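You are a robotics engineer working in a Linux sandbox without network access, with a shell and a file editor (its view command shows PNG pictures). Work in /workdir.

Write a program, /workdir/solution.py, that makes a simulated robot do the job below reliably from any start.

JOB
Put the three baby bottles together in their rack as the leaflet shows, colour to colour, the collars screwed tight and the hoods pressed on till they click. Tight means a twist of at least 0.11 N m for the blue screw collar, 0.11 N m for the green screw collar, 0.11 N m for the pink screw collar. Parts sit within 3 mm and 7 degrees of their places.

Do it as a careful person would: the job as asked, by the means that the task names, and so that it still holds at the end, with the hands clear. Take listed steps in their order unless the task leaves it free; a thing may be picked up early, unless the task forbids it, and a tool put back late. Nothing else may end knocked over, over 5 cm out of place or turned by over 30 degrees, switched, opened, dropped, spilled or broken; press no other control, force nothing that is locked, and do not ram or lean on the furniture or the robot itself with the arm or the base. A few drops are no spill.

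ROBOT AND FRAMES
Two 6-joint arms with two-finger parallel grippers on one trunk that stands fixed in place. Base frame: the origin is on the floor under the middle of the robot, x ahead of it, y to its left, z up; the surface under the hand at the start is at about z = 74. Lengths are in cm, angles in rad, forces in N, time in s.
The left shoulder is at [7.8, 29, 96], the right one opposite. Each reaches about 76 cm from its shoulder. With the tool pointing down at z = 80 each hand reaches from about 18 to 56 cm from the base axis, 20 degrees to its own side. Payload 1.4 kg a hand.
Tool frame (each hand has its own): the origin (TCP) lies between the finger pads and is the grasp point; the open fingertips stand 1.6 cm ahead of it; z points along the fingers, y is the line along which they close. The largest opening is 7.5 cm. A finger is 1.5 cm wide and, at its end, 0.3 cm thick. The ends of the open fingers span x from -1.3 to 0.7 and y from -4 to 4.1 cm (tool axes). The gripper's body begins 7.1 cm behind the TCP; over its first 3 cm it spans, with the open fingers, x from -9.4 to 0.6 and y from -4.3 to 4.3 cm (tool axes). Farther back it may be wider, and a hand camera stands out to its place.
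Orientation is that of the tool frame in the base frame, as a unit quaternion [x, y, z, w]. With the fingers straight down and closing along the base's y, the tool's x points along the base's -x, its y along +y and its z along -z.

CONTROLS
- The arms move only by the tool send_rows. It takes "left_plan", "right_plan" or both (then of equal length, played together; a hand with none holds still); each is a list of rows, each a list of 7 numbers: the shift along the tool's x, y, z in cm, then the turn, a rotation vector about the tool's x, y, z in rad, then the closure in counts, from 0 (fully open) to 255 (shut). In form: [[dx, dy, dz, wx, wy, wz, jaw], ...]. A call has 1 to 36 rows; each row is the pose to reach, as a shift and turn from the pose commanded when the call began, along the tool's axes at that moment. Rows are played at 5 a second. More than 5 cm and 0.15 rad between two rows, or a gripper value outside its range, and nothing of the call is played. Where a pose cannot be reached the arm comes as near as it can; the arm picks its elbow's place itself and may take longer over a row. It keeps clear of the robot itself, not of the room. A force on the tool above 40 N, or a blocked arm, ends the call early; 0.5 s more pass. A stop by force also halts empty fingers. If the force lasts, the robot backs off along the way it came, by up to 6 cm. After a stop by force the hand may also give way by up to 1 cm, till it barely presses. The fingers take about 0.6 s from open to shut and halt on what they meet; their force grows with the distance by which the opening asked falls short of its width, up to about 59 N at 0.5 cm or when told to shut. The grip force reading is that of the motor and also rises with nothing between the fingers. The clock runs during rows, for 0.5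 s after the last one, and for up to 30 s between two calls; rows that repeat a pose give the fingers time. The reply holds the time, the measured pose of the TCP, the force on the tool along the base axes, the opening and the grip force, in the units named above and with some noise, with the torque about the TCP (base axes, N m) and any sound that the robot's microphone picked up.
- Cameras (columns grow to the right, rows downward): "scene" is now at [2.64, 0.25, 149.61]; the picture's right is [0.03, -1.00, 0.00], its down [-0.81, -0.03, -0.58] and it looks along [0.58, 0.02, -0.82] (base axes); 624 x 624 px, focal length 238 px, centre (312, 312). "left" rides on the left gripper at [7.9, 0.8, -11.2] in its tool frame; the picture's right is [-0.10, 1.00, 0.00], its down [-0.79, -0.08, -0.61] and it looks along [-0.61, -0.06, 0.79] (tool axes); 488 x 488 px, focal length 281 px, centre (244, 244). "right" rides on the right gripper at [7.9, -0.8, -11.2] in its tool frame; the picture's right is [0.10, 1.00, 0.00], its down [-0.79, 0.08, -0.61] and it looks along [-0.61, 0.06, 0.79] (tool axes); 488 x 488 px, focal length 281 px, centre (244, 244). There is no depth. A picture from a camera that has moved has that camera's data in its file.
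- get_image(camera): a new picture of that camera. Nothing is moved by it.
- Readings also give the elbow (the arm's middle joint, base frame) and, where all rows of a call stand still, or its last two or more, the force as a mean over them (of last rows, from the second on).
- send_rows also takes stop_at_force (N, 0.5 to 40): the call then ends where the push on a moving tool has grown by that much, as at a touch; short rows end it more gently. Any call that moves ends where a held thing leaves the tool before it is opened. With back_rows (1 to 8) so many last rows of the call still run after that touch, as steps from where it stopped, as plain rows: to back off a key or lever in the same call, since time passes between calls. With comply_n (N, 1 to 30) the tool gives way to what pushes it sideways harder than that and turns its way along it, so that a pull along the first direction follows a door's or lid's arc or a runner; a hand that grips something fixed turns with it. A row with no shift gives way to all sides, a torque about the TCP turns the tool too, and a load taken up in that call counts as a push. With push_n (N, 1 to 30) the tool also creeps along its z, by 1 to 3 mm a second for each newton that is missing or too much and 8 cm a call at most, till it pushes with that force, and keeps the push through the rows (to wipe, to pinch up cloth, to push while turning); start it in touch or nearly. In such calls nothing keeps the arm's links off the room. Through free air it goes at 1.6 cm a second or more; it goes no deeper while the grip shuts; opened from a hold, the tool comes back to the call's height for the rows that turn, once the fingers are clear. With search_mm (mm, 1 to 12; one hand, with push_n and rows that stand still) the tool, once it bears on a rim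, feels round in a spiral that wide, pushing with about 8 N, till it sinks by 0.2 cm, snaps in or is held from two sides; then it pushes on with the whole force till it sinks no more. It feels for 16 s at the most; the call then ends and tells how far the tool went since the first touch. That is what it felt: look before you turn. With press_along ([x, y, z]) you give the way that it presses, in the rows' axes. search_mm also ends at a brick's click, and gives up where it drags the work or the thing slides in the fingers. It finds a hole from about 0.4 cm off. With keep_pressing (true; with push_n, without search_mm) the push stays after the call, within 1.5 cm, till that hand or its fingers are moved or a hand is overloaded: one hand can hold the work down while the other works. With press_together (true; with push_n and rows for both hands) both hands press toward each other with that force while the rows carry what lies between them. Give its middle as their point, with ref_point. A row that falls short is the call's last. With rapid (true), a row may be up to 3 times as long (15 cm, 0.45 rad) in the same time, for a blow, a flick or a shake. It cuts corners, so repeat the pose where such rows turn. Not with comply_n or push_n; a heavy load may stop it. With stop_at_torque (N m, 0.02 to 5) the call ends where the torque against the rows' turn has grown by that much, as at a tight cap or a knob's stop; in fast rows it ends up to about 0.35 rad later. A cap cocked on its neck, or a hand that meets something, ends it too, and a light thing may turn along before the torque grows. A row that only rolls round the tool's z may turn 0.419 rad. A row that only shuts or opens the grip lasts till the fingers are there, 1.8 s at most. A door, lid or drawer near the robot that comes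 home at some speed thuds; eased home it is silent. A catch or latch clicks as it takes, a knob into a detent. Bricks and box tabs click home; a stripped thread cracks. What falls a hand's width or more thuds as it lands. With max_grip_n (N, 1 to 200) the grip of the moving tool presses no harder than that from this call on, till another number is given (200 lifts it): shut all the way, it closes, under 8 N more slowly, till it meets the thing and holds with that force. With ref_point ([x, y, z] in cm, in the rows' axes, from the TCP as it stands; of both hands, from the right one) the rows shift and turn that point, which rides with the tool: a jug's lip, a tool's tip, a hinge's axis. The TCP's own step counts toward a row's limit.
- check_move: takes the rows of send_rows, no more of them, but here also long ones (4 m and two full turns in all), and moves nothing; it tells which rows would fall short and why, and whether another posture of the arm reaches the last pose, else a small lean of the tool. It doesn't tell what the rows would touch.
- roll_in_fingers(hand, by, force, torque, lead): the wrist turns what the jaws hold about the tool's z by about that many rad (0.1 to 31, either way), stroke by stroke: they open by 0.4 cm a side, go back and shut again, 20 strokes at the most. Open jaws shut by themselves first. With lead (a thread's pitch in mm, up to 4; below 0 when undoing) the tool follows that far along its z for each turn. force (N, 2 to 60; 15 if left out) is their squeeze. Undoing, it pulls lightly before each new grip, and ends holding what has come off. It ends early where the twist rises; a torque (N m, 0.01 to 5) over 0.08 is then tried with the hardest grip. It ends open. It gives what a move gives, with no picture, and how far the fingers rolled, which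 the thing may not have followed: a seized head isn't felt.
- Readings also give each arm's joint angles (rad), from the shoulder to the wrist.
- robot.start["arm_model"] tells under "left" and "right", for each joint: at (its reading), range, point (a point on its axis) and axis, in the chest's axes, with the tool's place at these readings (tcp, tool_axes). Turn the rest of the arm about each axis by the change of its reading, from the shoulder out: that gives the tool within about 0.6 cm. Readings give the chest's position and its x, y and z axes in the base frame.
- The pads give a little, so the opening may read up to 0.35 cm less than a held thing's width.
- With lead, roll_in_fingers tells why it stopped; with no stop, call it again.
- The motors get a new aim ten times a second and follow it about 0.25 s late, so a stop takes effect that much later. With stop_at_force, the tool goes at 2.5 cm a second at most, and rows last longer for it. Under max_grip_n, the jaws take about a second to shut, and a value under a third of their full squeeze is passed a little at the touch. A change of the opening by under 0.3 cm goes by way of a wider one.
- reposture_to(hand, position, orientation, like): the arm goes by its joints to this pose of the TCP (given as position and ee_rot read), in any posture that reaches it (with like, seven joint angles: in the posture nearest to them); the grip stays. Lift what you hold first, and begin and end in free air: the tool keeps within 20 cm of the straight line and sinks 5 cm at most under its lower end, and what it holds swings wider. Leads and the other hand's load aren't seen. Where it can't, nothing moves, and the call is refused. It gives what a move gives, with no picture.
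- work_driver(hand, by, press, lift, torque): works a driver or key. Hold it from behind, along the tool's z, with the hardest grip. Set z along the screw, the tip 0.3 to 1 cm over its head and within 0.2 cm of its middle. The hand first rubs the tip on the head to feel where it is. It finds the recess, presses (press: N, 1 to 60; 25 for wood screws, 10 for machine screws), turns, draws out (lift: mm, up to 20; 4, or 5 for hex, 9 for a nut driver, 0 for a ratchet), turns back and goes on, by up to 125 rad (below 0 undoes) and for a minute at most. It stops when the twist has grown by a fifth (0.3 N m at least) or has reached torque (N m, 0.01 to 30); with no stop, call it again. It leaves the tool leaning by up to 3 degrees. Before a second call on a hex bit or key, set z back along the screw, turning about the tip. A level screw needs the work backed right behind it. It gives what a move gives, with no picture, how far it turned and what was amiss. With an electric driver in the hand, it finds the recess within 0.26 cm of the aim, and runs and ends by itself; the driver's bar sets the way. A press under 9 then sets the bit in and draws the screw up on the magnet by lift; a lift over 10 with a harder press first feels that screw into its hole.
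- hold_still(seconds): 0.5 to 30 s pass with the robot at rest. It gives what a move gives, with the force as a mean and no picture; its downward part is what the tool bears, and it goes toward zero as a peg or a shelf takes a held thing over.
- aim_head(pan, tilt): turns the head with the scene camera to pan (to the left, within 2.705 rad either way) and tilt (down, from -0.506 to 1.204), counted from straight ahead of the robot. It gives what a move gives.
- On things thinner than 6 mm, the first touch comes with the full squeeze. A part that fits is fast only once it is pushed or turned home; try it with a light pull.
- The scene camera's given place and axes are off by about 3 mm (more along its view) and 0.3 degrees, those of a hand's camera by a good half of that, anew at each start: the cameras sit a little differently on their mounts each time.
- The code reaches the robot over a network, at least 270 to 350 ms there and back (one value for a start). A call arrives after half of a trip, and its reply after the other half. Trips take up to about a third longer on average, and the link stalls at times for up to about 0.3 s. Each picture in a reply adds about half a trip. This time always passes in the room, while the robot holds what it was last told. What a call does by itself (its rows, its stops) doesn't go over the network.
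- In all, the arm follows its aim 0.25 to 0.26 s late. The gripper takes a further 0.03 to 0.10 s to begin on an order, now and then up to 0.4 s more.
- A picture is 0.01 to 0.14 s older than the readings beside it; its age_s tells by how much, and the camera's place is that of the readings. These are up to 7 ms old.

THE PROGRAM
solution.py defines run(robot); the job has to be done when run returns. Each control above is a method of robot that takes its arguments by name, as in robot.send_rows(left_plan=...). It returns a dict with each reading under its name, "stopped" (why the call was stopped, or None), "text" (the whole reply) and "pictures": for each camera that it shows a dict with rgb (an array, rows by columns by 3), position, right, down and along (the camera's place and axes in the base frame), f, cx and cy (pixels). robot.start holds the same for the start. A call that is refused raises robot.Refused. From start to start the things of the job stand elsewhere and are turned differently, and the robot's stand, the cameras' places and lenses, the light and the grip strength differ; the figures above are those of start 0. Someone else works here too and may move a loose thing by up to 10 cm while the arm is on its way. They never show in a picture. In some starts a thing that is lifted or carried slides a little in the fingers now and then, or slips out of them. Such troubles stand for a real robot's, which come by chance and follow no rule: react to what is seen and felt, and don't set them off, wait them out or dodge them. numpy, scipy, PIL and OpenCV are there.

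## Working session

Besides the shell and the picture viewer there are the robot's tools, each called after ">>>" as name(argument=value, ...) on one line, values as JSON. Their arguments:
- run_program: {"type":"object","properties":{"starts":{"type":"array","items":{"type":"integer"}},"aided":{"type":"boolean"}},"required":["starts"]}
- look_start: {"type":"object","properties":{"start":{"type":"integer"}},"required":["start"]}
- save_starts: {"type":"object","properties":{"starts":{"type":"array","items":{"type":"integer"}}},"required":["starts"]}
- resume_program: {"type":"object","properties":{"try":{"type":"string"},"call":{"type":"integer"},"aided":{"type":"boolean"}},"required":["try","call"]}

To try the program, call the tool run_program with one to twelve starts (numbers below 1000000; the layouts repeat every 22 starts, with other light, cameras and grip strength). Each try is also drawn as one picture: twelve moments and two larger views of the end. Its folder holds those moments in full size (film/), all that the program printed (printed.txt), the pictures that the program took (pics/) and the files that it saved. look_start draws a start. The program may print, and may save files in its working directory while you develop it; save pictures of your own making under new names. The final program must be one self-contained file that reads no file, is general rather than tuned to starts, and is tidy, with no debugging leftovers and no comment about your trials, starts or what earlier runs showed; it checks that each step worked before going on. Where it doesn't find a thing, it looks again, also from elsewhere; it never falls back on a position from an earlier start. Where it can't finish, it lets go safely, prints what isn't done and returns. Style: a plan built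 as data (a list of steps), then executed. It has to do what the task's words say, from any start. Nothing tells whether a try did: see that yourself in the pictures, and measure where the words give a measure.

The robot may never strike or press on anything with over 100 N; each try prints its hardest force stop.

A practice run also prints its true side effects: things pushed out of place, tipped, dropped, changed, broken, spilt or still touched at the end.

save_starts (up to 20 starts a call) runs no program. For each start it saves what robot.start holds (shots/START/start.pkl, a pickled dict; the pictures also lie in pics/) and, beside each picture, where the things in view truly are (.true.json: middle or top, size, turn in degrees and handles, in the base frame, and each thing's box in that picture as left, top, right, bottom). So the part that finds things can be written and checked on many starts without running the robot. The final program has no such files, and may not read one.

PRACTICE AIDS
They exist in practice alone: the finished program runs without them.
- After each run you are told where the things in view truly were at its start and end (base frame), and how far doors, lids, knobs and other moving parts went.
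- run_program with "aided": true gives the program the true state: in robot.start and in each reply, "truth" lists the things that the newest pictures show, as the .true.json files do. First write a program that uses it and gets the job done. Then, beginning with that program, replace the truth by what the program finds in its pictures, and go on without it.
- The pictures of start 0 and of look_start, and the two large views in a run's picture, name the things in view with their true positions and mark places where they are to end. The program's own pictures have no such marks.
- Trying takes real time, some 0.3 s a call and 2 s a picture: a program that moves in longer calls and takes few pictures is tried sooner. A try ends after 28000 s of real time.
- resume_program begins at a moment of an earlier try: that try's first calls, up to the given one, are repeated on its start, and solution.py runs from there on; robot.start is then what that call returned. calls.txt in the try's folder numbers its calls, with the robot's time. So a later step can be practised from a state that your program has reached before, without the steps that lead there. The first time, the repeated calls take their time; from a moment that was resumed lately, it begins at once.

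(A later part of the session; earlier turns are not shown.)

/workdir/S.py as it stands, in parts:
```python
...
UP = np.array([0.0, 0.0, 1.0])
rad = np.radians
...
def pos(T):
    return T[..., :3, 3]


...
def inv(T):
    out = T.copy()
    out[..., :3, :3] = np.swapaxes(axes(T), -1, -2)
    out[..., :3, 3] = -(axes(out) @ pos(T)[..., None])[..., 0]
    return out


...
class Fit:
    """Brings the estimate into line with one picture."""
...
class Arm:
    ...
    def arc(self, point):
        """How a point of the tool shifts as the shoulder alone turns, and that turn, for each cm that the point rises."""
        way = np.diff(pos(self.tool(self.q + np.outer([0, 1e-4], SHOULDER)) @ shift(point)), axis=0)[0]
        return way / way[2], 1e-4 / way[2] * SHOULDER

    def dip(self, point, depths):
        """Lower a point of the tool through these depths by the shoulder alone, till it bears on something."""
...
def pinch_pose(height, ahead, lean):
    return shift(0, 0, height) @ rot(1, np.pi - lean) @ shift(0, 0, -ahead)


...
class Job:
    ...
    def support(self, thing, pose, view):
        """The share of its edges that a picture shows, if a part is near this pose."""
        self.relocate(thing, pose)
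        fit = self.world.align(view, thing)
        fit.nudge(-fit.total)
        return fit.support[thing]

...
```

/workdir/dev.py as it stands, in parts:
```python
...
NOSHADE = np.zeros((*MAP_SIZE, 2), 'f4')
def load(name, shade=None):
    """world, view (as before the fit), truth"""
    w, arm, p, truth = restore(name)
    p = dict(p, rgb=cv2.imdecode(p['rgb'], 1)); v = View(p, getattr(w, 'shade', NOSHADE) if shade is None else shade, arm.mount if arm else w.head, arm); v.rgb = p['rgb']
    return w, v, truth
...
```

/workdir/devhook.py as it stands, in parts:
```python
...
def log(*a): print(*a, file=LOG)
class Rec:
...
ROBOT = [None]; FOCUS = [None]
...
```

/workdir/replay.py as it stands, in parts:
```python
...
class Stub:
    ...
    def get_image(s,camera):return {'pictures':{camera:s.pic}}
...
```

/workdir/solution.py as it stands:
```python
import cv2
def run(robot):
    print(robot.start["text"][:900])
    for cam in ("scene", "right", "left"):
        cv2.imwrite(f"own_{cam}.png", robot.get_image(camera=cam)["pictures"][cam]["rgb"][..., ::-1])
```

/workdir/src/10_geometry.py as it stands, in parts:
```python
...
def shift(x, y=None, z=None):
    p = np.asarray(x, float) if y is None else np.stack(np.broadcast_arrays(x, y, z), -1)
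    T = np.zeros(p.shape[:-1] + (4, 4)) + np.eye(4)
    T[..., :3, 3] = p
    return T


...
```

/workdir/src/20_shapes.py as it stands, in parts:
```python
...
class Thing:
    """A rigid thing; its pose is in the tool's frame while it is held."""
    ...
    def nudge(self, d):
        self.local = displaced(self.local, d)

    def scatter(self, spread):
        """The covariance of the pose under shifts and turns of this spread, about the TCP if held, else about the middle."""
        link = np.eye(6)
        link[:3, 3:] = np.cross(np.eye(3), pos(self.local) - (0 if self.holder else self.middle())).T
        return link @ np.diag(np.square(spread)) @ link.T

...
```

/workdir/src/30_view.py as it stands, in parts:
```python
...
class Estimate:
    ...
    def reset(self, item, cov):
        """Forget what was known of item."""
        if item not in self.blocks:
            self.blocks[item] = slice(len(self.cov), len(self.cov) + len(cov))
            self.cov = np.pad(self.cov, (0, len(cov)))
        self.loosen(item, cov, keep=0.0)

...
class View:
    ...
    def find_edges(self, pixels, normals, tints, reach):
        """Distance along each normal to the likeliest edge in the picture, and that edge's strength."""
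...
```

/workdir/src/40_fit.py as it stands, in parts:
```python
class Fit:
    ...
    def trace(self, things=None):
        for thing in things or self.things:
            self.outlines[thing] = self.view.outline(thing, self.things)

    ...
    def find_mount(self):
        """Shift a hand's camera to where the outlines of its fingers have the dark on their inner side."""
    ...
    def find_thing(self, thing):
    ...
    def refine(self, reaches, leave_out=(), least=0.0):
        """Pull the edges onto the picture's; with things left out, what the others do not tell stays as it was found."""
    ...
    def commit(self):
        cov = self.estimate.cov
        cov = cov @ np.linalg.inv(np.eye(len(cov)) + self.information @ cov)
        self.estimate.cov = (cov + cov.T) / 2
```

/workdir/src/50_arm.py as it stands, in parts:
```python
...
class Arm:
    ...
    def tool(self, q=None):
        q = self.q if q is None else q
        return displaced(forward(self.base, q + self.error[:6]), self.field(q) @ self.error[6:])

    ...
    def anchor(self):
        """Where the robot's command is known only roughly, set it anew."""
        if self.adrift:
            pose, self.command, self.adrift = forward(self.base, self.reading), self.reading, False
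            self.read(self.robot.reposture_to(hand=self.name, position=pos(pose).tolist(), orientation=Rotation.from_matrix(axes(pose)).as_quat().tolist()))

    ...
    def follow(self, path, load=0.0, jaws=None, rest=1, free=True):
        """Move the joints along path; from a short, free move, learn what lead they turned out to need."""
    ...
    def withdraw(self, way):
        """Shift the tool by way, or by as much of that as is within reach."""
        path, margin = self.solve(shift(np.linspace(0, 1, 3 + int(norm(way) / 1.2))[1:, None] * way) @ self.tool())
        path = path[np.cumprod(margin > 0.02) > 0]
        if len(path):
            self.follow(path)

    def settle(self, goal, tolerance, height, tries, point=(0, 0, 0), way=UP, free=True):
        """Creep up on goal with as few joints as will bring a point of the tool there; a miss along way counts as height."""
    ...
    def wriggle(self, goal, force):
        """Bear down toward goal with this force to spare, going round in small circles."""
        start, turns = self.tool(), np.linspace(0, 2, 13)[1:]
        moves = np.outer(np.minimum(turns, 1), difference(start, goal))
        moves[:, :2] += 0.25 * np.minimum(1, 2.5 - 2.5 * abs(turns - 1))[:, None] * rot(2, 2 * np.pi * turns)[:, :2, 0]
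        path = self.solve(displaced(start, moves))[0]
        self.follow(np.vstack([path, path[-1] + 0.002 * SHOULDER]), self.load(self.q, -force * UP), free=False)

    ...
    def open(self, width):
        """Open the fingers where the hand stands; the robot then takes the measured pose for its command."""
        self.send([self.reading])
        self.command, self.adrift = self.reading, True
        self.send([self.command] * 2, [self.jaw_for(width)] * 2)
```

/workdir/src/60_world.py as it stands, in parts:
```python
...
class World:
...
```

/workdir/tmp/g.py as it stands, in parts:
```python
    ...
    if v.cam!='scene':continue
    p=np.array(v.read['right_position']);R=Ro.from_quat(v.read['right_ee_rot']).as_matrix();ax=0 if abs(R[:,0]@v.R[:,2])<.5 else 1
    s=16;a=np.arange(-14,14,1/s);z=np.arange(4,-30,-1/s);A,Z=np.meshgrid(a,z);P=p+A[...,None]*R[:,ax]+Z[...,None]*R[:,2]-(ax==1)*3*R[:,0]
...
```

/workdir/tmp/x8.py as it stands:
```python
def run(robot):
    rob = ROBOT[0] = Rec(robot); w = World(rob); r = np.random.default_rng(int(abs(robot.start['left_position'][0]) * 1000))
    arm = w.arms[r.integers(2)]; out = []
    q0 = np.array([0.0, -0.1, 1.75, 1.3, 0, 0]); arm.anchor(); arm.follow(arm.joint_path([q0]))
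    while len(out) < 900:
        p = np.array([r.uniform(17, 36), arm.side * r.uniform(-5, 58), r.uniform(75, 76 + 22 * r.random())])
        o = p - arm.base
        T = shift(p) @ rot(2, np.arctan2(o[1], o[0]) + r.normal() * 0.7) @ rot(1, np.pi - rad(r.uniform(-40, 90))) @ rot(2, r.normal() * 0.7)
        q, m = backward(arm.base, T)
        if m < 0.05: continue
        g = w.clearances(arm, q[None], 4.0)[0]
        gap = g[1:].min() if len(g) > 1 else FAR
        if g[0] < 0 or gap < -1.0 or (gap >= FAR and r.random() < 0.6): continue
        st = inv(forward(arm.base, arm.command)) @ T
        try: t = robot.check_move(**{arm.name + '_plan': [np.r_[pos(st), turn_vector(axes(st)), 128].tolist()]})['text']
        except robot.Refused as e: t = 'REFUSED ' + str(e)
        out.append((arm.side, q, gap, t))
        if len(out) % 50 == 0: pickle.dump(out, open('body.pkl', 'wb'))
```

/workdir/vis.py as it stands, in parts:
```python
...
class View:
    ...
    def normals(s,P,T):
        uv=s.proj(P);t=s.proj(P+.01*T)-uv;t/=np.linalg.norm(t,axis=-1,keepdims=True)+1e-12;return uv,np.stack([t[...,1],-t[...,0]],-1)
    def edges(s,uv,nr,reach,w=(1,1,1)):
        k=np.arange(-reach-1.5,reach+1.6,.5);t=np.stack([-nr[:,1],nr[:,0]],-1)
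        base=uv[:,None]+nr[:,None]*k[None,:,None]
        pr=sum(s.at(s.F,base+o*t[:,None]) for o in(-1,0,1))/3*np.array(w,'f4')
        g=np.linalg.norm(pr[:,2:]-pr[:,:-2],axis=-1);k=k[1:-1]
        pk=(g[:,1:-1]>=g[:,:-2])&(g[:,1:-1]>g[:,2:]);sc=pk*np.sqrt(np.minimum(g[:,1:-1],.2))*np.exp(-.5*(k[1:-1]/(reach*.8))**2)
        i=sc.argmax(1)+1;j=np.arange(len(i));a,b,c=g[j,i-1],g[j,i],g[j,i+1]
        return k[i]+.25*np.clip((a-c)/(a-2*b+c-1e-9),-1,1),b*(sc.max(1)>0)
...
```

View /workdir/tmp/m1.png

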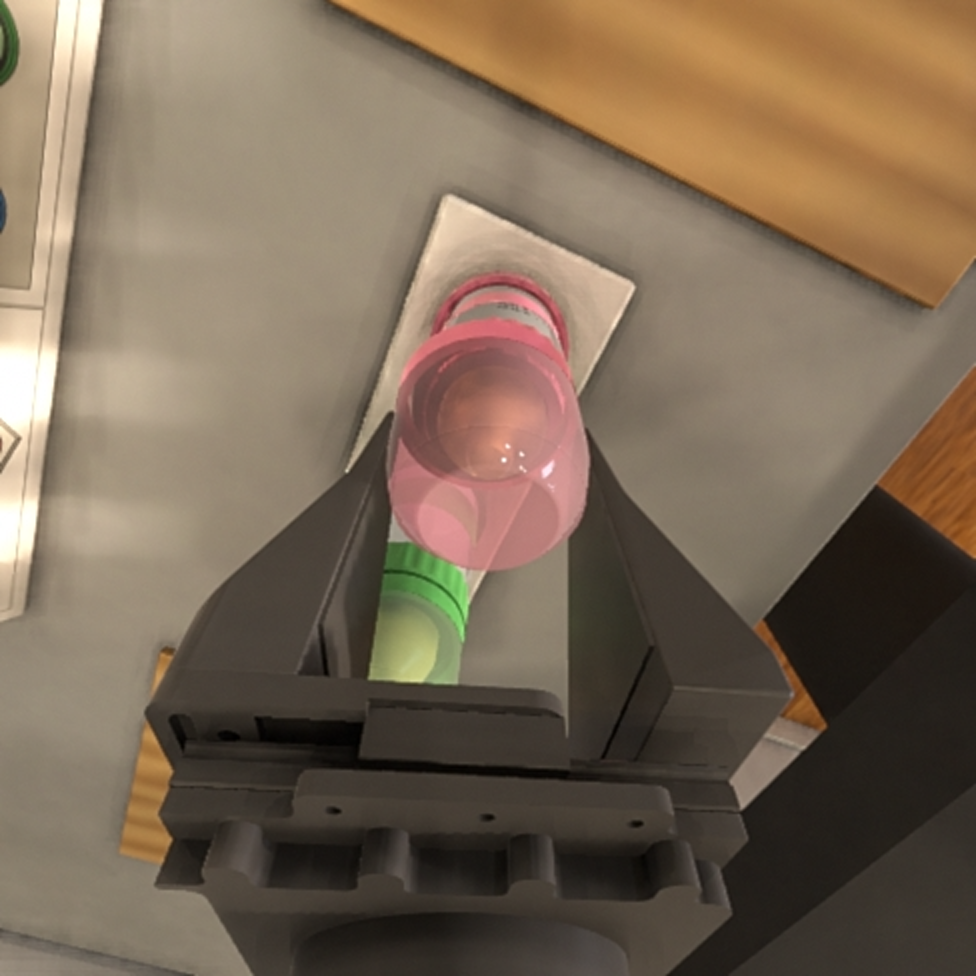

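```bash
cd /workdir && cat src/70_planner.py | sed -n 1,150p; cat build.py
```

```text
# ---------------------------------------------------------------------------
# Choosing how to take a part to its seat: at once, or by way of free spots where it is gripped anew.
# ---------------------------------------------------------------------------

# Where a part may be pinched: a height on its axis, how far ahead of the TCP that point lies, the width there and a cost.
PINCHES = {
    "bottle": [(6.4, 0.3, 5.1, 0), (9.3, 0.7, 4.2, 0.6), (2.5, 0.3, 5.08, 1.5)],
    "tube": [(7.8, 0.5, 4.02, 0), (7.8, 1.0, 4.02, 0.6), (7.8, 1.3, 4.02, 2), (4.2, 0.7, 0.82, 1.4), (4.2, 0.95, 0.82, 2.2), (4.55, 1.1, 0.82, 2.8),
             (4.2, 1.3, 0.82, 5), (2.4, 1.05, 0.82, 4.5)],
    "insert": [(1.62, 1.05, 2.22, 0), (1.8, 1.2, 2.22, 2), (1.1, 1.05, 2.22, 0.3), (-0.05, 1.05, 1.8, 1.5)],
    "teat": [(1.7, 0.8, 3.14, 0), (2.2, 1.2, 3.14, 1.5), (4.1, 1.2, 1.15, 3)],
    "collar": [(1.45, 0.7, 5.06, 0), (0.8, 0.7, 5.06, 0.5), (2.0, 1.3, 5.06, 2), (2.6, 1.6, 4.28, 4)],
    "hood": [(2.4, 0.4, 4.93, 0), (3.3, 1.3, 4.85, 2), (3.3, 1.9, 4.8, 4)],
}
LEANS = rad(np.sort(np.r_[np.arange(-174, 181, 6), 57, 63]))
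SPINS = rad(np.arange(0, 360, 7.5))
PAD = np.array([p for p in grid(np.linspace(-5.4, 0.6, 61), [0], np.linspace(-3.5, 1.6, 35)) if p[0] > 0.92 * p[2] - 2.08])

# Where the hand halts and looks on the way to a seat (back from it, above it), and from how high a part may be let fall into it.
STATIONS = {
    "bottle": [(0, 5.0), (0, 2.9)],
    "tube": [(6, 10.5), (0, 9.6), (0, 3.6)],
    "insert": [(0, 3.6), (0, 1.7)],
    "teat": [(0, 4.4), (0, 2.5)],
    "collar": [(0, 7.5), (0, 2.5)],
    "hood": [(0, 6.4), (0, 1.6)],
}
FALLS = {"bottle": 0, "tube": 2.2, "insert": 0.3, "teat": 0.3, "collar": 0, "hood": 0}
RELAY_COST, TOUCHING, SPARE, LIFT = 3.0, 0.12, 1.2, 4.0

Leg = namedtuple("Leg", "arm grip width doubt target rest fall final")


def crowding(gaps):
    return np.where(gaps < TOUCHING, np.inf, 3 * np.maximum(1.2 - gaps, 0) ** 2)


def opening(width):
    return np.minimum(OPEN, width + SPARE)


def pinch_pose(height, ahead, lean):
    return shift(0, 0, height) @ rot(1, np.pi - lean) @ shift(0, 0, -ahead)


def approach(tools, points):
    """The shifts by which each tool pose is drawn back, between its own z and straight up, till it is clear of the points."""
    x, z = tools[..., :3, 0], tools[..., :3, 2]
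    way = unit(x * x[..., 2:] + z * (z[..., 2:] - 1))
    return way * (3.5 + (way @ points.T).max(-1) - (way * pos(tools)).sum(-1))[..., None]


def over_seat(tools, back, height):
    return shift(height * UP - back * unit(tools[..., :3, 2] * [1, 1, 0])) @ tools


def effort(arm, tools):
    """Postures for a stack of rows of tool poses, and what each column of them costs, obstacles aside; those that just failed cost more."""
    q, margin = arm.solve(tools)
    margin, tilt = margin.min(0), np.arccos(-tools[0, :, 2, 2].clip(-1, 1))
    cost = 60 * np.maximum(0.25 - margin, 0) ** 2 + 0.5 * tilt ** 2 + 0.1 * (q[0, :, 4:] ** 2).sum(1) + 4 * tools[0, :, 2, 1] ** 2
    cost += 4 * np.maximum(1.1 - q[0, :, 2], 0) ** 2 + sum(3 * np.exp(-(norm(q - mishap).min(0) / 0.3) ** 2) for mishap in arm.mishaps)
    return q, np.where(margin > 0.04, cost, np.inf)


def hindrance(world, arm, q, width, ignore):
    """What the obstacles add to the cost of each column of postures."""
    gaps = world.clearances(arm, q.reshape(-1, 6), width, ignore=ignore).reshape(q.shape[:2] + (-1,)).min(0)
    return crowding(gaps[:, 1:]).sum(1) + np.where(gaps[:, 0] < TOUCHING, np.inf, 0)


class Holds:
    """The ways to pinch a part, each the tool's pose on it but for a spin about its axis; a held part's own comes last."""

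    def __init__(self, thing, slapdash=False):
        shape, count = thing.shape, len(LEANS)
        height, ahead, self.widths, self.costs = np.repeat(PINCHES[thing.kind], count, 0).T
        self.poses = pinch_pose(height, ahead, np.resize(LEANS, len(height)))
        misfit = abs(2 * shape.breadth(apply(self.poses, PAD)).max(1) - self.widths)
        body = (shape.distance(apply(self.poses, HAND_SPHERES[:, :3])) - HAND_SPHERES[:, 3]).min(1)
        self.costs = np.where((misfit < 0.16) & (body > 0.6), self.costs, np.inf)
        if thing.holder:
            thing.local = thing.local @ rot(2, -np.arctan2(thing.local[1, 0], thing.local[1, 1]))
            self.own = len(self.poses) + abs(LEANS).argmin()
            self.poses = np.vstack([self.poses, shift(shape.middle) @ rot(1, LEANS) @ shift(-shape.middle) @ inv(thing.local)])
            self.widths = np.r_[self.widths, np.full(count, thing.holder.width + 0.1)]
            self.costs = np.r_[self.costs, np.where(LEANS == 0, thing.holder.doubt, np.inf)]
        # A squat part may be set down somewhat tilted; the tool then stands as for a neighbouring lean.
        index = np.arange(len(self.poses))[:, None]
        most = 7 if slapdash else 3 if shape.height < 6 else 1
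        steps = np.arange(-most, most + 1)
        self.tilted = index - index % count + (index + steps) % count
        self.tilt_costs = 0.2 * steps ** 2


class Site:
    """A pose that a part has or might be given, and what each hold costs there: first a bound, then in full."""

    def __init__(self, planner, pose, toll=np.inf, falls=None):
        self.planner, self.pose, self.toll, self.falls = planner, pose, toll, falls
        self.points = apply(pose, planner.thing.shape.rims[::3])
        holds, world = planner.holds, planner.world
        tools = pose @ rot(2, SPINS) @ holds.poses[:, None]
        self.bounds = np.full((2,) + tools.shape[:2], np.inf)
        useful = np.isfinite(holds.costs[holds.tilted]).any(1) if falls is None else np.isfinite(holds.costs + falls)
        hold, spin = np.nonzero(useful[:, None] & (tools[..., 2, 2] < 0.25) & (abs(tools[..., 2, 1]) < 0.8))
        for k, arm in enumerate(world.arms):
            poses = self.stages(tools[hold, spin], hold)[[0, -1]]
            spread = np.outer(opening(holds.widths[hold]) / 2, np.sign(arm.extremes[:, 1]) * (arm.extremes[:, 2] > 0))
            tips = apply(poses[0], arm.extremes[:, :3] + spread[..., None] * [0, 1, 0])
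            gap = (tips[..., 2] - arm.extremes[:, 3] - floor_under(tips, world.furniture)).min(1)
            able = (gap > TOUCHING) & (backward(arm.base, poses[0])[1] > -0.2)
            if able.any():
                self.bounds[k, hold[able], spin[able]] = effort(arm, poses[:, able])[1] + crowding(gap[able] + 0.3)
        if falls is not None:
            self.bounds += (holds.costs + falls)[:, None]
        self.costs, self.spins = self.bounds.min(2), {}
        self.price_putting()

    def stages(self, tools, hold):
        """The tool's poses on the way in and out, the lowest first."""
        if self.falls is None:
            back = approach(tools, self.points)
            return shift(np.array([0 * back, 0.2 * back, 0.5 * back, LIFT * UP + 0 * back, back])) @ tools
        heights = [(0, self.falls[hold, None]), (0, 1.5 + self.falls[hold, None])] + STATIONS[self.planner.thing.kind][::-1]
        return np.array([over_seat(tools, back, height) for back, height in heights])

    def price_putting(self):
        holds = self.planner.holds
        self.put_costs = self.toll + (self.costs if self.falls is not None else (self.costs[:, holds.tilted] + holds.tilt_costs).min(2))

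    def examine(self, k, hold):
        """The full cost of one hold by one arm."""
        if (k, hold) not in self.spins:
            planner, spins = self.planner, np.flatnonzero(np.isfinite(self.bounds[k, hold]))
            arm, ignore = planner.world.arms[k], [planner.thing] + planner.stack * (self.falls is not None)
            q = arm.solve(self.stages(self.pose @ rot(2, SPINS[spins]) @ planner.holds.poses[hold], np.full(len(spins), hold)))[0]
            costs = self.bounds[k, hold, spins] + hindrance(planner.world, arm, q, opening(planner.holds.widths[hold]), ignore)
            self.costs[k, hold], self.spins[k, hold] = costs.min(), SPINS[spins[costs.argmin()]]
            self.price_putting()
        return self.costs[k, hold]


class Planner:
    """Finds the cheapest chain of grips that takes a thing to its seat on a stack or, given none, to any free spot."""

    def __init__(self, world, thing, seat=None, stack=()):
        self.world, self.thing, self.seat, self.stack, self.holds = world, thing, seat, list(stack), Holds(thing, seat is None and thing.holder)
        if not thing.holder:
            thing.local = along(pos(thing.local), thing.local[:3, 2])
import glob,sys,os
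src='\n\n'.join(open(f).read().strip()+'\n' for f in sorted(glob.glob('/workdir/'+os.environ.get('SRC','src')+'/[0-9]*.py')))
if 'SRC' not in os.environ: open('/workdir/S.py','w').write(src)
if len(sys.argv)>1:
    if sys.argv[1]=='final': open('/workdir/solution.py','w').write(src)
    else: open('/workdir/solution.py','w').write(src+'\n\n'+open('/workdir/devhook.py').read()+'\n\n'+open(sys.argv[1]).read())
```

```bash
cd /workdir && for f in $(find runs -name log.txt); do d=$(dirname $f); grep -E "heard" $f | sed -E 's/^ *#([0-9]+).*heard: *(\w+).*/\1 \2/' | while read n s; do echo "$s $(awk -v n=$n '$1==n{print $4}' $d/calls.txt 2>/dev/null)"; done; done | sort | uniq -c
```

```text
      5 crack send_rows
     32 snap send_rows
      5 thud send_rows
```

```bash
cd /workdir && sed -n 150,234p src/70_planner.py; cat > tmp/x9.py <<'EOF'
def run(robot):
    rob = ROBOT[0] = Rec(robot)
    rob.start = dict(robot.start, pictures=robot.get_image(camera='right')['pictures'])
    arm = Arm(rob, 'right', -1); arm.jaw = 255.0; arm.anchor()
    def truth(tag):
        T = rob.get_image(camera='right')['truth']
        d = {t['name']: t for t in T}
        log('TRUTH', tag, *[f"{n}:{d[n]['centre']} t{d[n]['tilt']}" for n in ('pink teat hood', 'pink screw collar') if n in d])
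        return np.array(d['pink teat hood']['centre']) - [41.0, -11.4, 87.9]
    try:
        off = truth('start')
        for side in ([0, 0], [.5, 0], [-.5, 0], [0, .5], [0, -.5], [.9, 0], [0, .9]):
            side = np.r_[side, 0]; home = shift(-off) @ arm.tool()
            arm.settle(shift(0, 0, .9) @ home, .09, .3, 4); truth('hover')
            _dip = Arm.dip; arm.dip(np.zeros(3), [.4, .9, 1.2]); truth('dipped')
            arm.wriggle(shift(side - .5 * UP) @ home, 2); truth(f'wriggled {side}')
            turn = arm.arc(np.zeros(3))[1]
            arm.follow(arm.q + np.outer([0.6, 1], turn) * 1.2, rest=0); off = truth('lifted')
        arm.withdraw(6.4 * UP); truth('withdrawn')
    except Exception: log(traceback.format_exc())
EOF
python3 build.py tmp/x9.py
```

```text
            thing.local = along(pos(thing.local), thing.local[:3, 2])
        self.sites = [Site(self, thing.pose())] + ([] if seat is None else [Site(self, seat, 0, self.falls())])
        if thing.holder:
            start, own = self.sites[0], (world.arms.index(thing.holder), self.holds.own)
            start.costs[:] = np.inf
            start.costs[own] = start.spins[own] = 0

    def falls(self):
        """From how high each hold has to let the thing fall, so that the hand stays off the stack."""
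        limit, holds = FALLS[self.thing.kind], self.holds
        fingers = apply(holds.poses @ shift(0, holds.widths / 2, 0), FINGER_POINTS)
        hand = np.concatenate([fingers, apply(holds.poses, self.world.arms[0].spheres[:, :3])], 1)
        radii = np.r_[np.zeros(len(FINGER_POINTS)), self.world.arms[0].spheres[:, 3] + 0.4]
        falls, clear = np.full(len(hand), np.inf), np.ones(len(hand), bool)
        for height in np.r_[np.arange(limit + 2, limit, -0.25), np.linspace(limit, 0, 1 + int(limit / 0.1))]:
            for other in self.stack:
                clear &= (other.distance(apply(shift(0, 0, height) @ self.seat, hand)) - radii).min(1) > TOUCHING
            falls[clear & (height <= limit)] = height
        return falls

    def add_relays(self):
        """For each way in which the thing could be laid down, add a few level spots with room round them."""
        world, thing, shape = self.world, self.thing, self.thing.shape
        spots = world.spots(1.5, margin=-4)
        others = KDTree(np.vstack([apply(other.pose() @ piece.offset, piece.shape.skin)[:, :2] for other in world.things
                                    if other is not thing for piece in other.pieces if isinstance(piece.shape, Lathe)]))
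        wishes = np.vstack([pos(world.rack.local) + grid([-12], [0, 13, -13, 30, -30], [0]), pos(world.rack.local) + grid([4], [30, -30], [0]),
                            thing.middle()])
        stands = thing.pose()[2, 2] > 0.8 and thing.kind != "tube" and not thing.holder
        for tilt, odds in STANCES[thing.kind]:
            if (tilt == 180 and not (thing.holder and shape.height < 3)) or (tilt and stands):
                continue
            for heading in rad(np.arange(0, 360 if 0 < tilt < 180 else 1, 30)):
                attitude = rot(2, heading) @ rot(1, rad(tilt)) @ shift(-shape.middle)
                foot = spots[:, None] + apply(attitude, shape.skin[::1 + len(shape.skin) // 70]) * [1.15, 1.15, 0]
                level = np.flatnonzero(np.ptp(floor_under(foot, world.furniture), axis=1) == 0)
                room = np.minimum(others.query(foot[level, :, :2])[0], world.leaflet.distance(foot[level])).min(1)
                worth = np.where(room > 1.5, np.minimum(room, 7), -np.inf) - 0.3 * norm(spots[level] - wishes[:, None])
                for best in set(worth.argmax(1)) if np.isfinite(worth).any() else ():
                    self.sites.append(Site(self, rested(shape, shift(spots[level[best]]) @ attitude, world.furniture), RELAY_COST + 50 * odds))

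    def shortest(self):
        """The chain that is cheapest by what is known so far, as (site, arm, hold, next site) for each leg."""
        take, put = np.array([site.costs for site in self.sites]) + self.holds.costs, np.array([site.put_costs for site in self.sites])
        ends = np.arange(len(take)) > 0 if self.seat is None else np.arange(len(take)) == 1
        onward, rounds = np.where(ends, 0, np.inf), []
        for _ in range(4 if (~ends).sum() > 1 else 1):
            after = put + onward[:, None, None]
            rounds.append((take + after.min(0), after))
            onward = np.where(ends, 0, rounds[-1][0].min((1, 2)))
        site, chain = 0, []
        for total, after in rounds[::-1]:
            if not ends[site]:
                k, hold = np.unravel_index(total[site].argmin(), total[site].shape)
                chain.append((self.sites[site], k, hold, self.sites[site := after[:, k, hold].argmin()]))
        return onward[0], chain

    def price(self, site, k, hold, goal):
        """The full cost of a leg, and the leg as it would be carried out."""
        holds, final = self.holds, goal.falls is not None
        tilt = len(holds.tilt_costs) // 2 if final else (goal.costs[k, holds.tilted[hold]] + holds.tilt_costs).argmin()
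        last = holds.tilted[hold, tilt]
        cost = site.examine(k, hold) + holds.costs[hold] + goal.toll + goal.examine(k, last) + holds.tilt_costs[tilt]
        target = rot(2, goal.spins[k, last]) @ holds.poses[last] @ inv(holds.poses[hold])
        return cost, Leg(self.world.arms[k], rot(2, site.spins[k, hold]) @ holds.poses[hold], holds.widths[hold], holds.costs[hold],
                         target if final else rested(self.thing.shape, goal.pose @ target, self.world.furniture), goal.pose,
                         goal.falls[hold] if final else 0.05, final)

    def cheapest(self):
        """The cost and the legs of a chain that is as good as the best."""
        best = np.inf, []
        while True:
            bound, chain = self.shortest()
            if bound >= best[0] * 0.93 - 0.2:
                return best
            costs, legs = zip(*[self.price(*link) for link in chain])
            if sum(costs) < best[0]:
                best = sum(costs), legs

    def first_leg(self):
        cost, legs = self.cheapest()
        if cost > 7:
            self.add_relays()
            cost, legs = self.cheapest()
        return legs[0] if legs else None
```

>>> resume_program(try="059_start230", call=705, aided=true)

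```text
start 230: the program ran to its end; ended at 1442 s after 90 calls; force stops 0; side effects: bb hood pink is still touched; picture: runs/061_start230/film.png
truly, at the start (base frame, cm): blue baby bottle middle [56.3, 46.7, 78.9], turned -44.0 degrees; vent tube middle [55.5, 28.5, 75.7], turned -68.0 degrees; vent insert middle [43.1, 23.4, 75.7], turned 99.0 degrees; bottle teat middle [25.4, -12.9, 76.3], turned 53.0 degrees; green baby bottle middle [49.8, 19.9, 79.7], turned 12.0 degrees; vent tube middle [26.2, 21.3, 76.0], turned -65.0 degrees; vent insert middle [62.9, 30.7, 74.9], turned -14.0 degrees; bottle teat middle [28.0, -33.0, 77.1], turned -121.0 degrees; pink baby bottle middle [28.6, 31.5, 79.7], turned -105.0 degrees; vent tube middle [28.0, 10.4, 75.3], turned 171.0 degrees; vent insert middle [29.3, 3.2, 74.9], turned 11.0 degrees; bottle teat middle [60.8, -31.7, 76.3], turned -71.0 degrees; blue screw collar middle [55.6, -50.2, 75.3], turned -72.0 degrees; blue teat hood middle [49.0, -34.4, 77.2], turned -3.0 degrees; green screw collar middle [30.7, -5.0, 75.3], turned 155.0 degrees; green teat hood middle [48.0, -25.1, 77.2], turned -7.0 degrees
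truly, at the end (base frame, cm): blue baby bottle middle [41.2, 6.9, 79.7], turned 43.0 degrees; green baby bottle middle [41.2, -2.3, 79.7], turned 136.0 degrees; vent tube middle [41.1, 6.9, 81.3], turned 163.0 degrees; pink baby bottle middle [41.2, -11.5, 79.7], turned 5.0 degrees; bottle teat middle [41.3, -11.4, 87.1], turned 87.0 degrees; blue screw collar middle [41.2, 6.9, 84.8], turned 143.0 degrees; blue teat hood middle [41.1, 6.9, 87.9], turned 48.0 degrees; green screw collar middle [41.2, -2.3, 84.8], turned -109.0 degrees; green teat hood middle [41.1, -2.3, 87.9], turned 25.0 degrees; pink screw collar middle [41.2, -11.5, 84.8], turned 110.0 degrees; pink teat hood middle [41.6, -10.6, 97.1], turned -175.0 degrees; bottle rack middle [41.2, -2.2, 75.4], turned -90.0 degrees; teat board middle [38.4, -32.7, 74.4], turned -90.0 degrees; leaflet middle [70.7, -4.6, 87.3], turned -93.0 degrees; bottle board middle [38.4, 28.3, 76.4], turned -90.0 degrees
```

```bash
cd /workdir && grep -E "TRUTH|!!|Error|File" runs/061_start230/log.txt | cut -c1-150 | head -44
```

```text
TRUTH start pink teat hood:[41.1, -11.5, 89.0] t15 pink screw collar:[41.0, -11.4, 84.8] t0
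TRUTH hover pink teat hood:[41.1, -11.5, 89.0] t15 pink screw collar:[41.0, -11.4, 84.8] t0
TRUTH dipped pink teat hood:[41.1, -11.5, 89.0] t15 pink screw collar:[41.0, -11.4, 84.8] t0
TRUTH wriggled [0 0 0] pink teat hood:[41.1, -11.5, 89.0] t16 pink screw collar:[41.0, -11.4, 84.8] t0
TRUTH lifted pink teat hood:[41.2, -11.4, 89.9] t16 pink screw collar:[41.2, -11.3, 85.6] t1
TRUTH hover pink teat hood:[41.0, -11.3, 89.0] t16 pink screw collar:[41.0, -11.3, 84.8] t0
TRUTH dipped pink teat hood:[41.1, -11.3, 89.0] t16 pink screw collar:[41.0, -11.3, 84.8] t0
TRUTH wriggled [0.5 0.  0. ] pink teat hood:[41.0, -11.3, 89.0] t17 pink screw collar:[41.0, -11.3, 84.8] t0
TRUTH lifted pink teat hood:[41.2, -11.2, 90.6] t17 pink screw collar:[41.0, -11.3, 84.8] t0
TRUTH hover pink teat hood:[41.0, -11.4, 89.0] t16 pink screw collar:[41.0, -11.3, 84.8] t0
TRUTH dipped pink teat hood:[41.0, -11.4, 89.0] t16 pink screw collar:[41.0, -11.3, 84.8] t0
TRUTH wriggled [-0.5  0.   0. ] pink teat hood:[40.9, -11.5, 89.0] t17 pink screw collar:[41.0, -11.3, 84.8] t0
TRUTH lifted pink teat hood:[41.1, -11.3, 90.5] t17 pink screw collar:[41.0, -11.3, 84.8] t0
TRUTH hover pink teat hood:[41.0, -11.4, 89.1] t16 pink screw collar:[41.0, -11.3, 84.8] t0
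TRUTH dipped pink teat hood:[41.0, -11.4, 89.1] t17 pink screw collar:[41.0, -11.3, 84.8] t0
TRUTH wriggled [0.  0.5 0. ] pink teat hood:[41.0, -11.3, 89.1] t18 pink screw collar:[41.1, -11.3, 84.8] t0
TRUTH lifted pink teat hood:[41.2, -11.1, 90.5] t19 pink screw collar:[41.1, -11.3, 84.8] t0
TRUTH hover pink teat hood:[41.0, -11.4, 89.1] t18 pink screw collar:[41.1, -11.3, 84.8] t0
TRUTH dipped pink teat hood:[41.1, -11.3, 89.1] t19 pink screw collar:[41.2, -11.4, 84.8] t0
TRUTH wriggled [ 0.  -0.5  0. ] pink teat hood:[41.3, -11.4, 89.1] t20 pink screw collar:[41.4, -11.5, 84.8] t1
TRUTH lifted pink teat hood:[41.4, -11.3, 89.9] t20 pink screw collar:[41.4, -11.4, 84.9] t3
TRUTH hover pink teat hood:[41.0, -11.4, 89.1] t19 pink screw collar:[41.0, -11.4, 84.8] t0
TRUTH dipped pink teat hood:[41.0, -11.4, 89.1] t19 pink screw collar:[41.1, -11.4, 84.8] t0
TRUTH wriggled [0.9 0.  0. ] pink teat hood:[42.7, -11.7, 89.6] t23 pink screw collar:[42.7, -11.7, 85.0] t10
TRUTH lifted pink teat hood:[42.9, -11.5, 91.1] t24 pink screw collar:[42.4, -11.7, 85.0] t8
TRUTH hover pink teat hood:[41.0, -11.3, 89.3] t23 pink screw collar:[41.3, -11.5, 84.8] t1
TRUTH dipped pink teat hood:[41.6, -11.6, 89.5] t25 pink screw collar:[41.8, -11.9, 84.9] t5
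TRUTH wriggled [0.  0.9 0. ] pink teat hood:[41.6, -10.6, 89.5] t26 pink screw collar:[41.9, -11.0, 85.0] t5
TRUTH lifted pink teat hood:[41.7, -10.4, 90.9] t27 pink screw collar:[41.8, -11.3, 84.9] t4
TRUTH withdrawn pink teat hood:[41.6, -10.6, 97.1] t27 pink screw collar:[41.2, -11.5, 84.8] t0
```

```bash
cd /workdir && python3 build.py && ls runs/060_start230/pics | head; cat runs/060_start230/pics/*right*.json | head -c 700; cd tmp; cat > h1.py <<'EOF'
from dev import *
import json
J=json.load(open(sorted(glob.glob('/workdir/runs/060_start230/pics/*right*.json'))[-1]))
print(); print(J.keys())
EOF
python3 h1.py
```

```text
764_scene.json
764_scene.png
765_right.json
765_right.png
766_left.json
766_left.png
{"position": [42.52, -16.41, 101.87], "right": [-0.9171, -0.3942, -0.0595], "down": [-0.376, 0.8061, 0.4569], "along": [-0.1321, 0.4414, -0.8875], "f": 280.8, "cx": 244.0, "cy": 244.0, "age_s": 0.104}
dict_keys(['position', 'right', 'down', 'along', 'f', 'cx', 'cy', 'age_s'])
```

```bash
cd /workdir/tmp; cat > h1.py <<'EOF'
from dev import *
import json
J=json.load(open('/workdir/runs/060_start230/pics/765_right.json')); J['rgb']=cv2.imread('/workdir/runs/060_start230/own_right.png')[...,::-1]
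JL=json.load(open('/workdir/runs/060_start230/pics/766_left.json'))
class R: start={'text':'','pictures':{'right':J,'left':JL},'right_joint angles':[0.684,0.569,0.0,1.478,1.087,1.763,-1.19],'right_position':[41.02,-10.78,89.38],'right_grip_width':4.69,'right_wrist_force':[0]*3,'right_wrist_torque':[0]*3,
 'left_joint angles':[-0.101,-0.473,0.0,1.564,1.368,1.566,-0.005],'left_position':[26.57,32.0,114.69],'left_grip_width':6.8,'left_wrist_force':[0]*3,'left_wrist_torque':[0]*3}
w=World(R); arm=w.arms[1]; arm.mount.grey=np.array([.08,.2])
v=View(J,NOSHADE,arm.mount,arm); f=Fit(v,[],w.estimate); f.find_mount(); f.refine((3,2,2)); f.commit(); print(pos(arm.mount.offset))
t=Thing('hood',np.eye(4),'pink'); t.holder=arm; arm.held=t; w.things=[t]
v=View(J,NOSHADE,arm.mount,arm); ims=[]
print('upright lean',np.degrees(np.arctan2(-arm.tool()[2,0],-arm.tool()[2,2])),np.degrees(np.arcsin(arm.tool()[2,1])))
for lean in range(-18,37,6):
    t.local=inv(pinch_pose(2.4,0.4,rad(lean))); w.estimate.reset(t,t.scatter([.5,.1,.5,.001,.001,.001]))
    f=Fit(v,[t],w.estimate); f.find_thing(t); f.refine((3,3)); f.trace(); f.refine((2,2))
    P,T,ti=f.edges(t); px,nm=v.normals(P,T); miss,st=v.find_edges(px,nm,ti,3)
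    print(lean,pos(t.local@shift(0,0,2.4)),f'{f.support[t]:.2f} n{f.count[t]} body {np.mean(abs(miss[ti.any(1)])):.2f} in1 {np.mean(abs(miss[ti.any(1)])<.7):.2f}')
    if lean in (-6,0,12,18):
        im=cv2.resize(J['rgb'][...,::-1].copy(),None,fx=4,fy=4,interpolation=cv2.INTER_CUBIC)
        for a,b in (px+.5)*4: im[int(b):int(b)+2,int(a):int(a)+2]=(0,255,255)
        ims.append(im[600:1200,700:1260])
    f.nudge(-f.total)
cv2.imwrite('m1.png',np.vstack([np.hstack(ims[:2]),np.hstack(ims[2:])]))
EOF
python3 h1.py
```

```text
[-0.05 -0.16 -0.05]
upright lean -10.097861480586069 -4.481449406445755
-18 [ 0.35 -0.06  0.18] 0.49 n93 body 1.53 in1 0.24
-12 [ 0.2  -0.    0.34] 0.75 n102 body 0.86 in1 0.61
-6 [0.39 0.   0.23] 0.74 n106 body 1.17 in1 0.36
0 [0.23 0.   0.34] 0.90 n113 body 0.53 in1 0.78
6 [0.21 0.01 0.38] 0.89 n114 body 0.54 in1 0.75
12 [0.23 0.02 0.38] 0.68 n117 body 0.92 in1 0.59
18 [ 0.05 -0.01  0.52] 0.56 n114 body 1.13 in1 0.44
24 [0.15 0.03 0.43] 0.68 n114 body 1.19 in1 0.34
30 [0.11 0.04 0.42] 0.52 n111 body 1.35 in1 0.28
36 [0.21 0.04 0.36] 0.51 n110 body 1.32 in1 0.33
```

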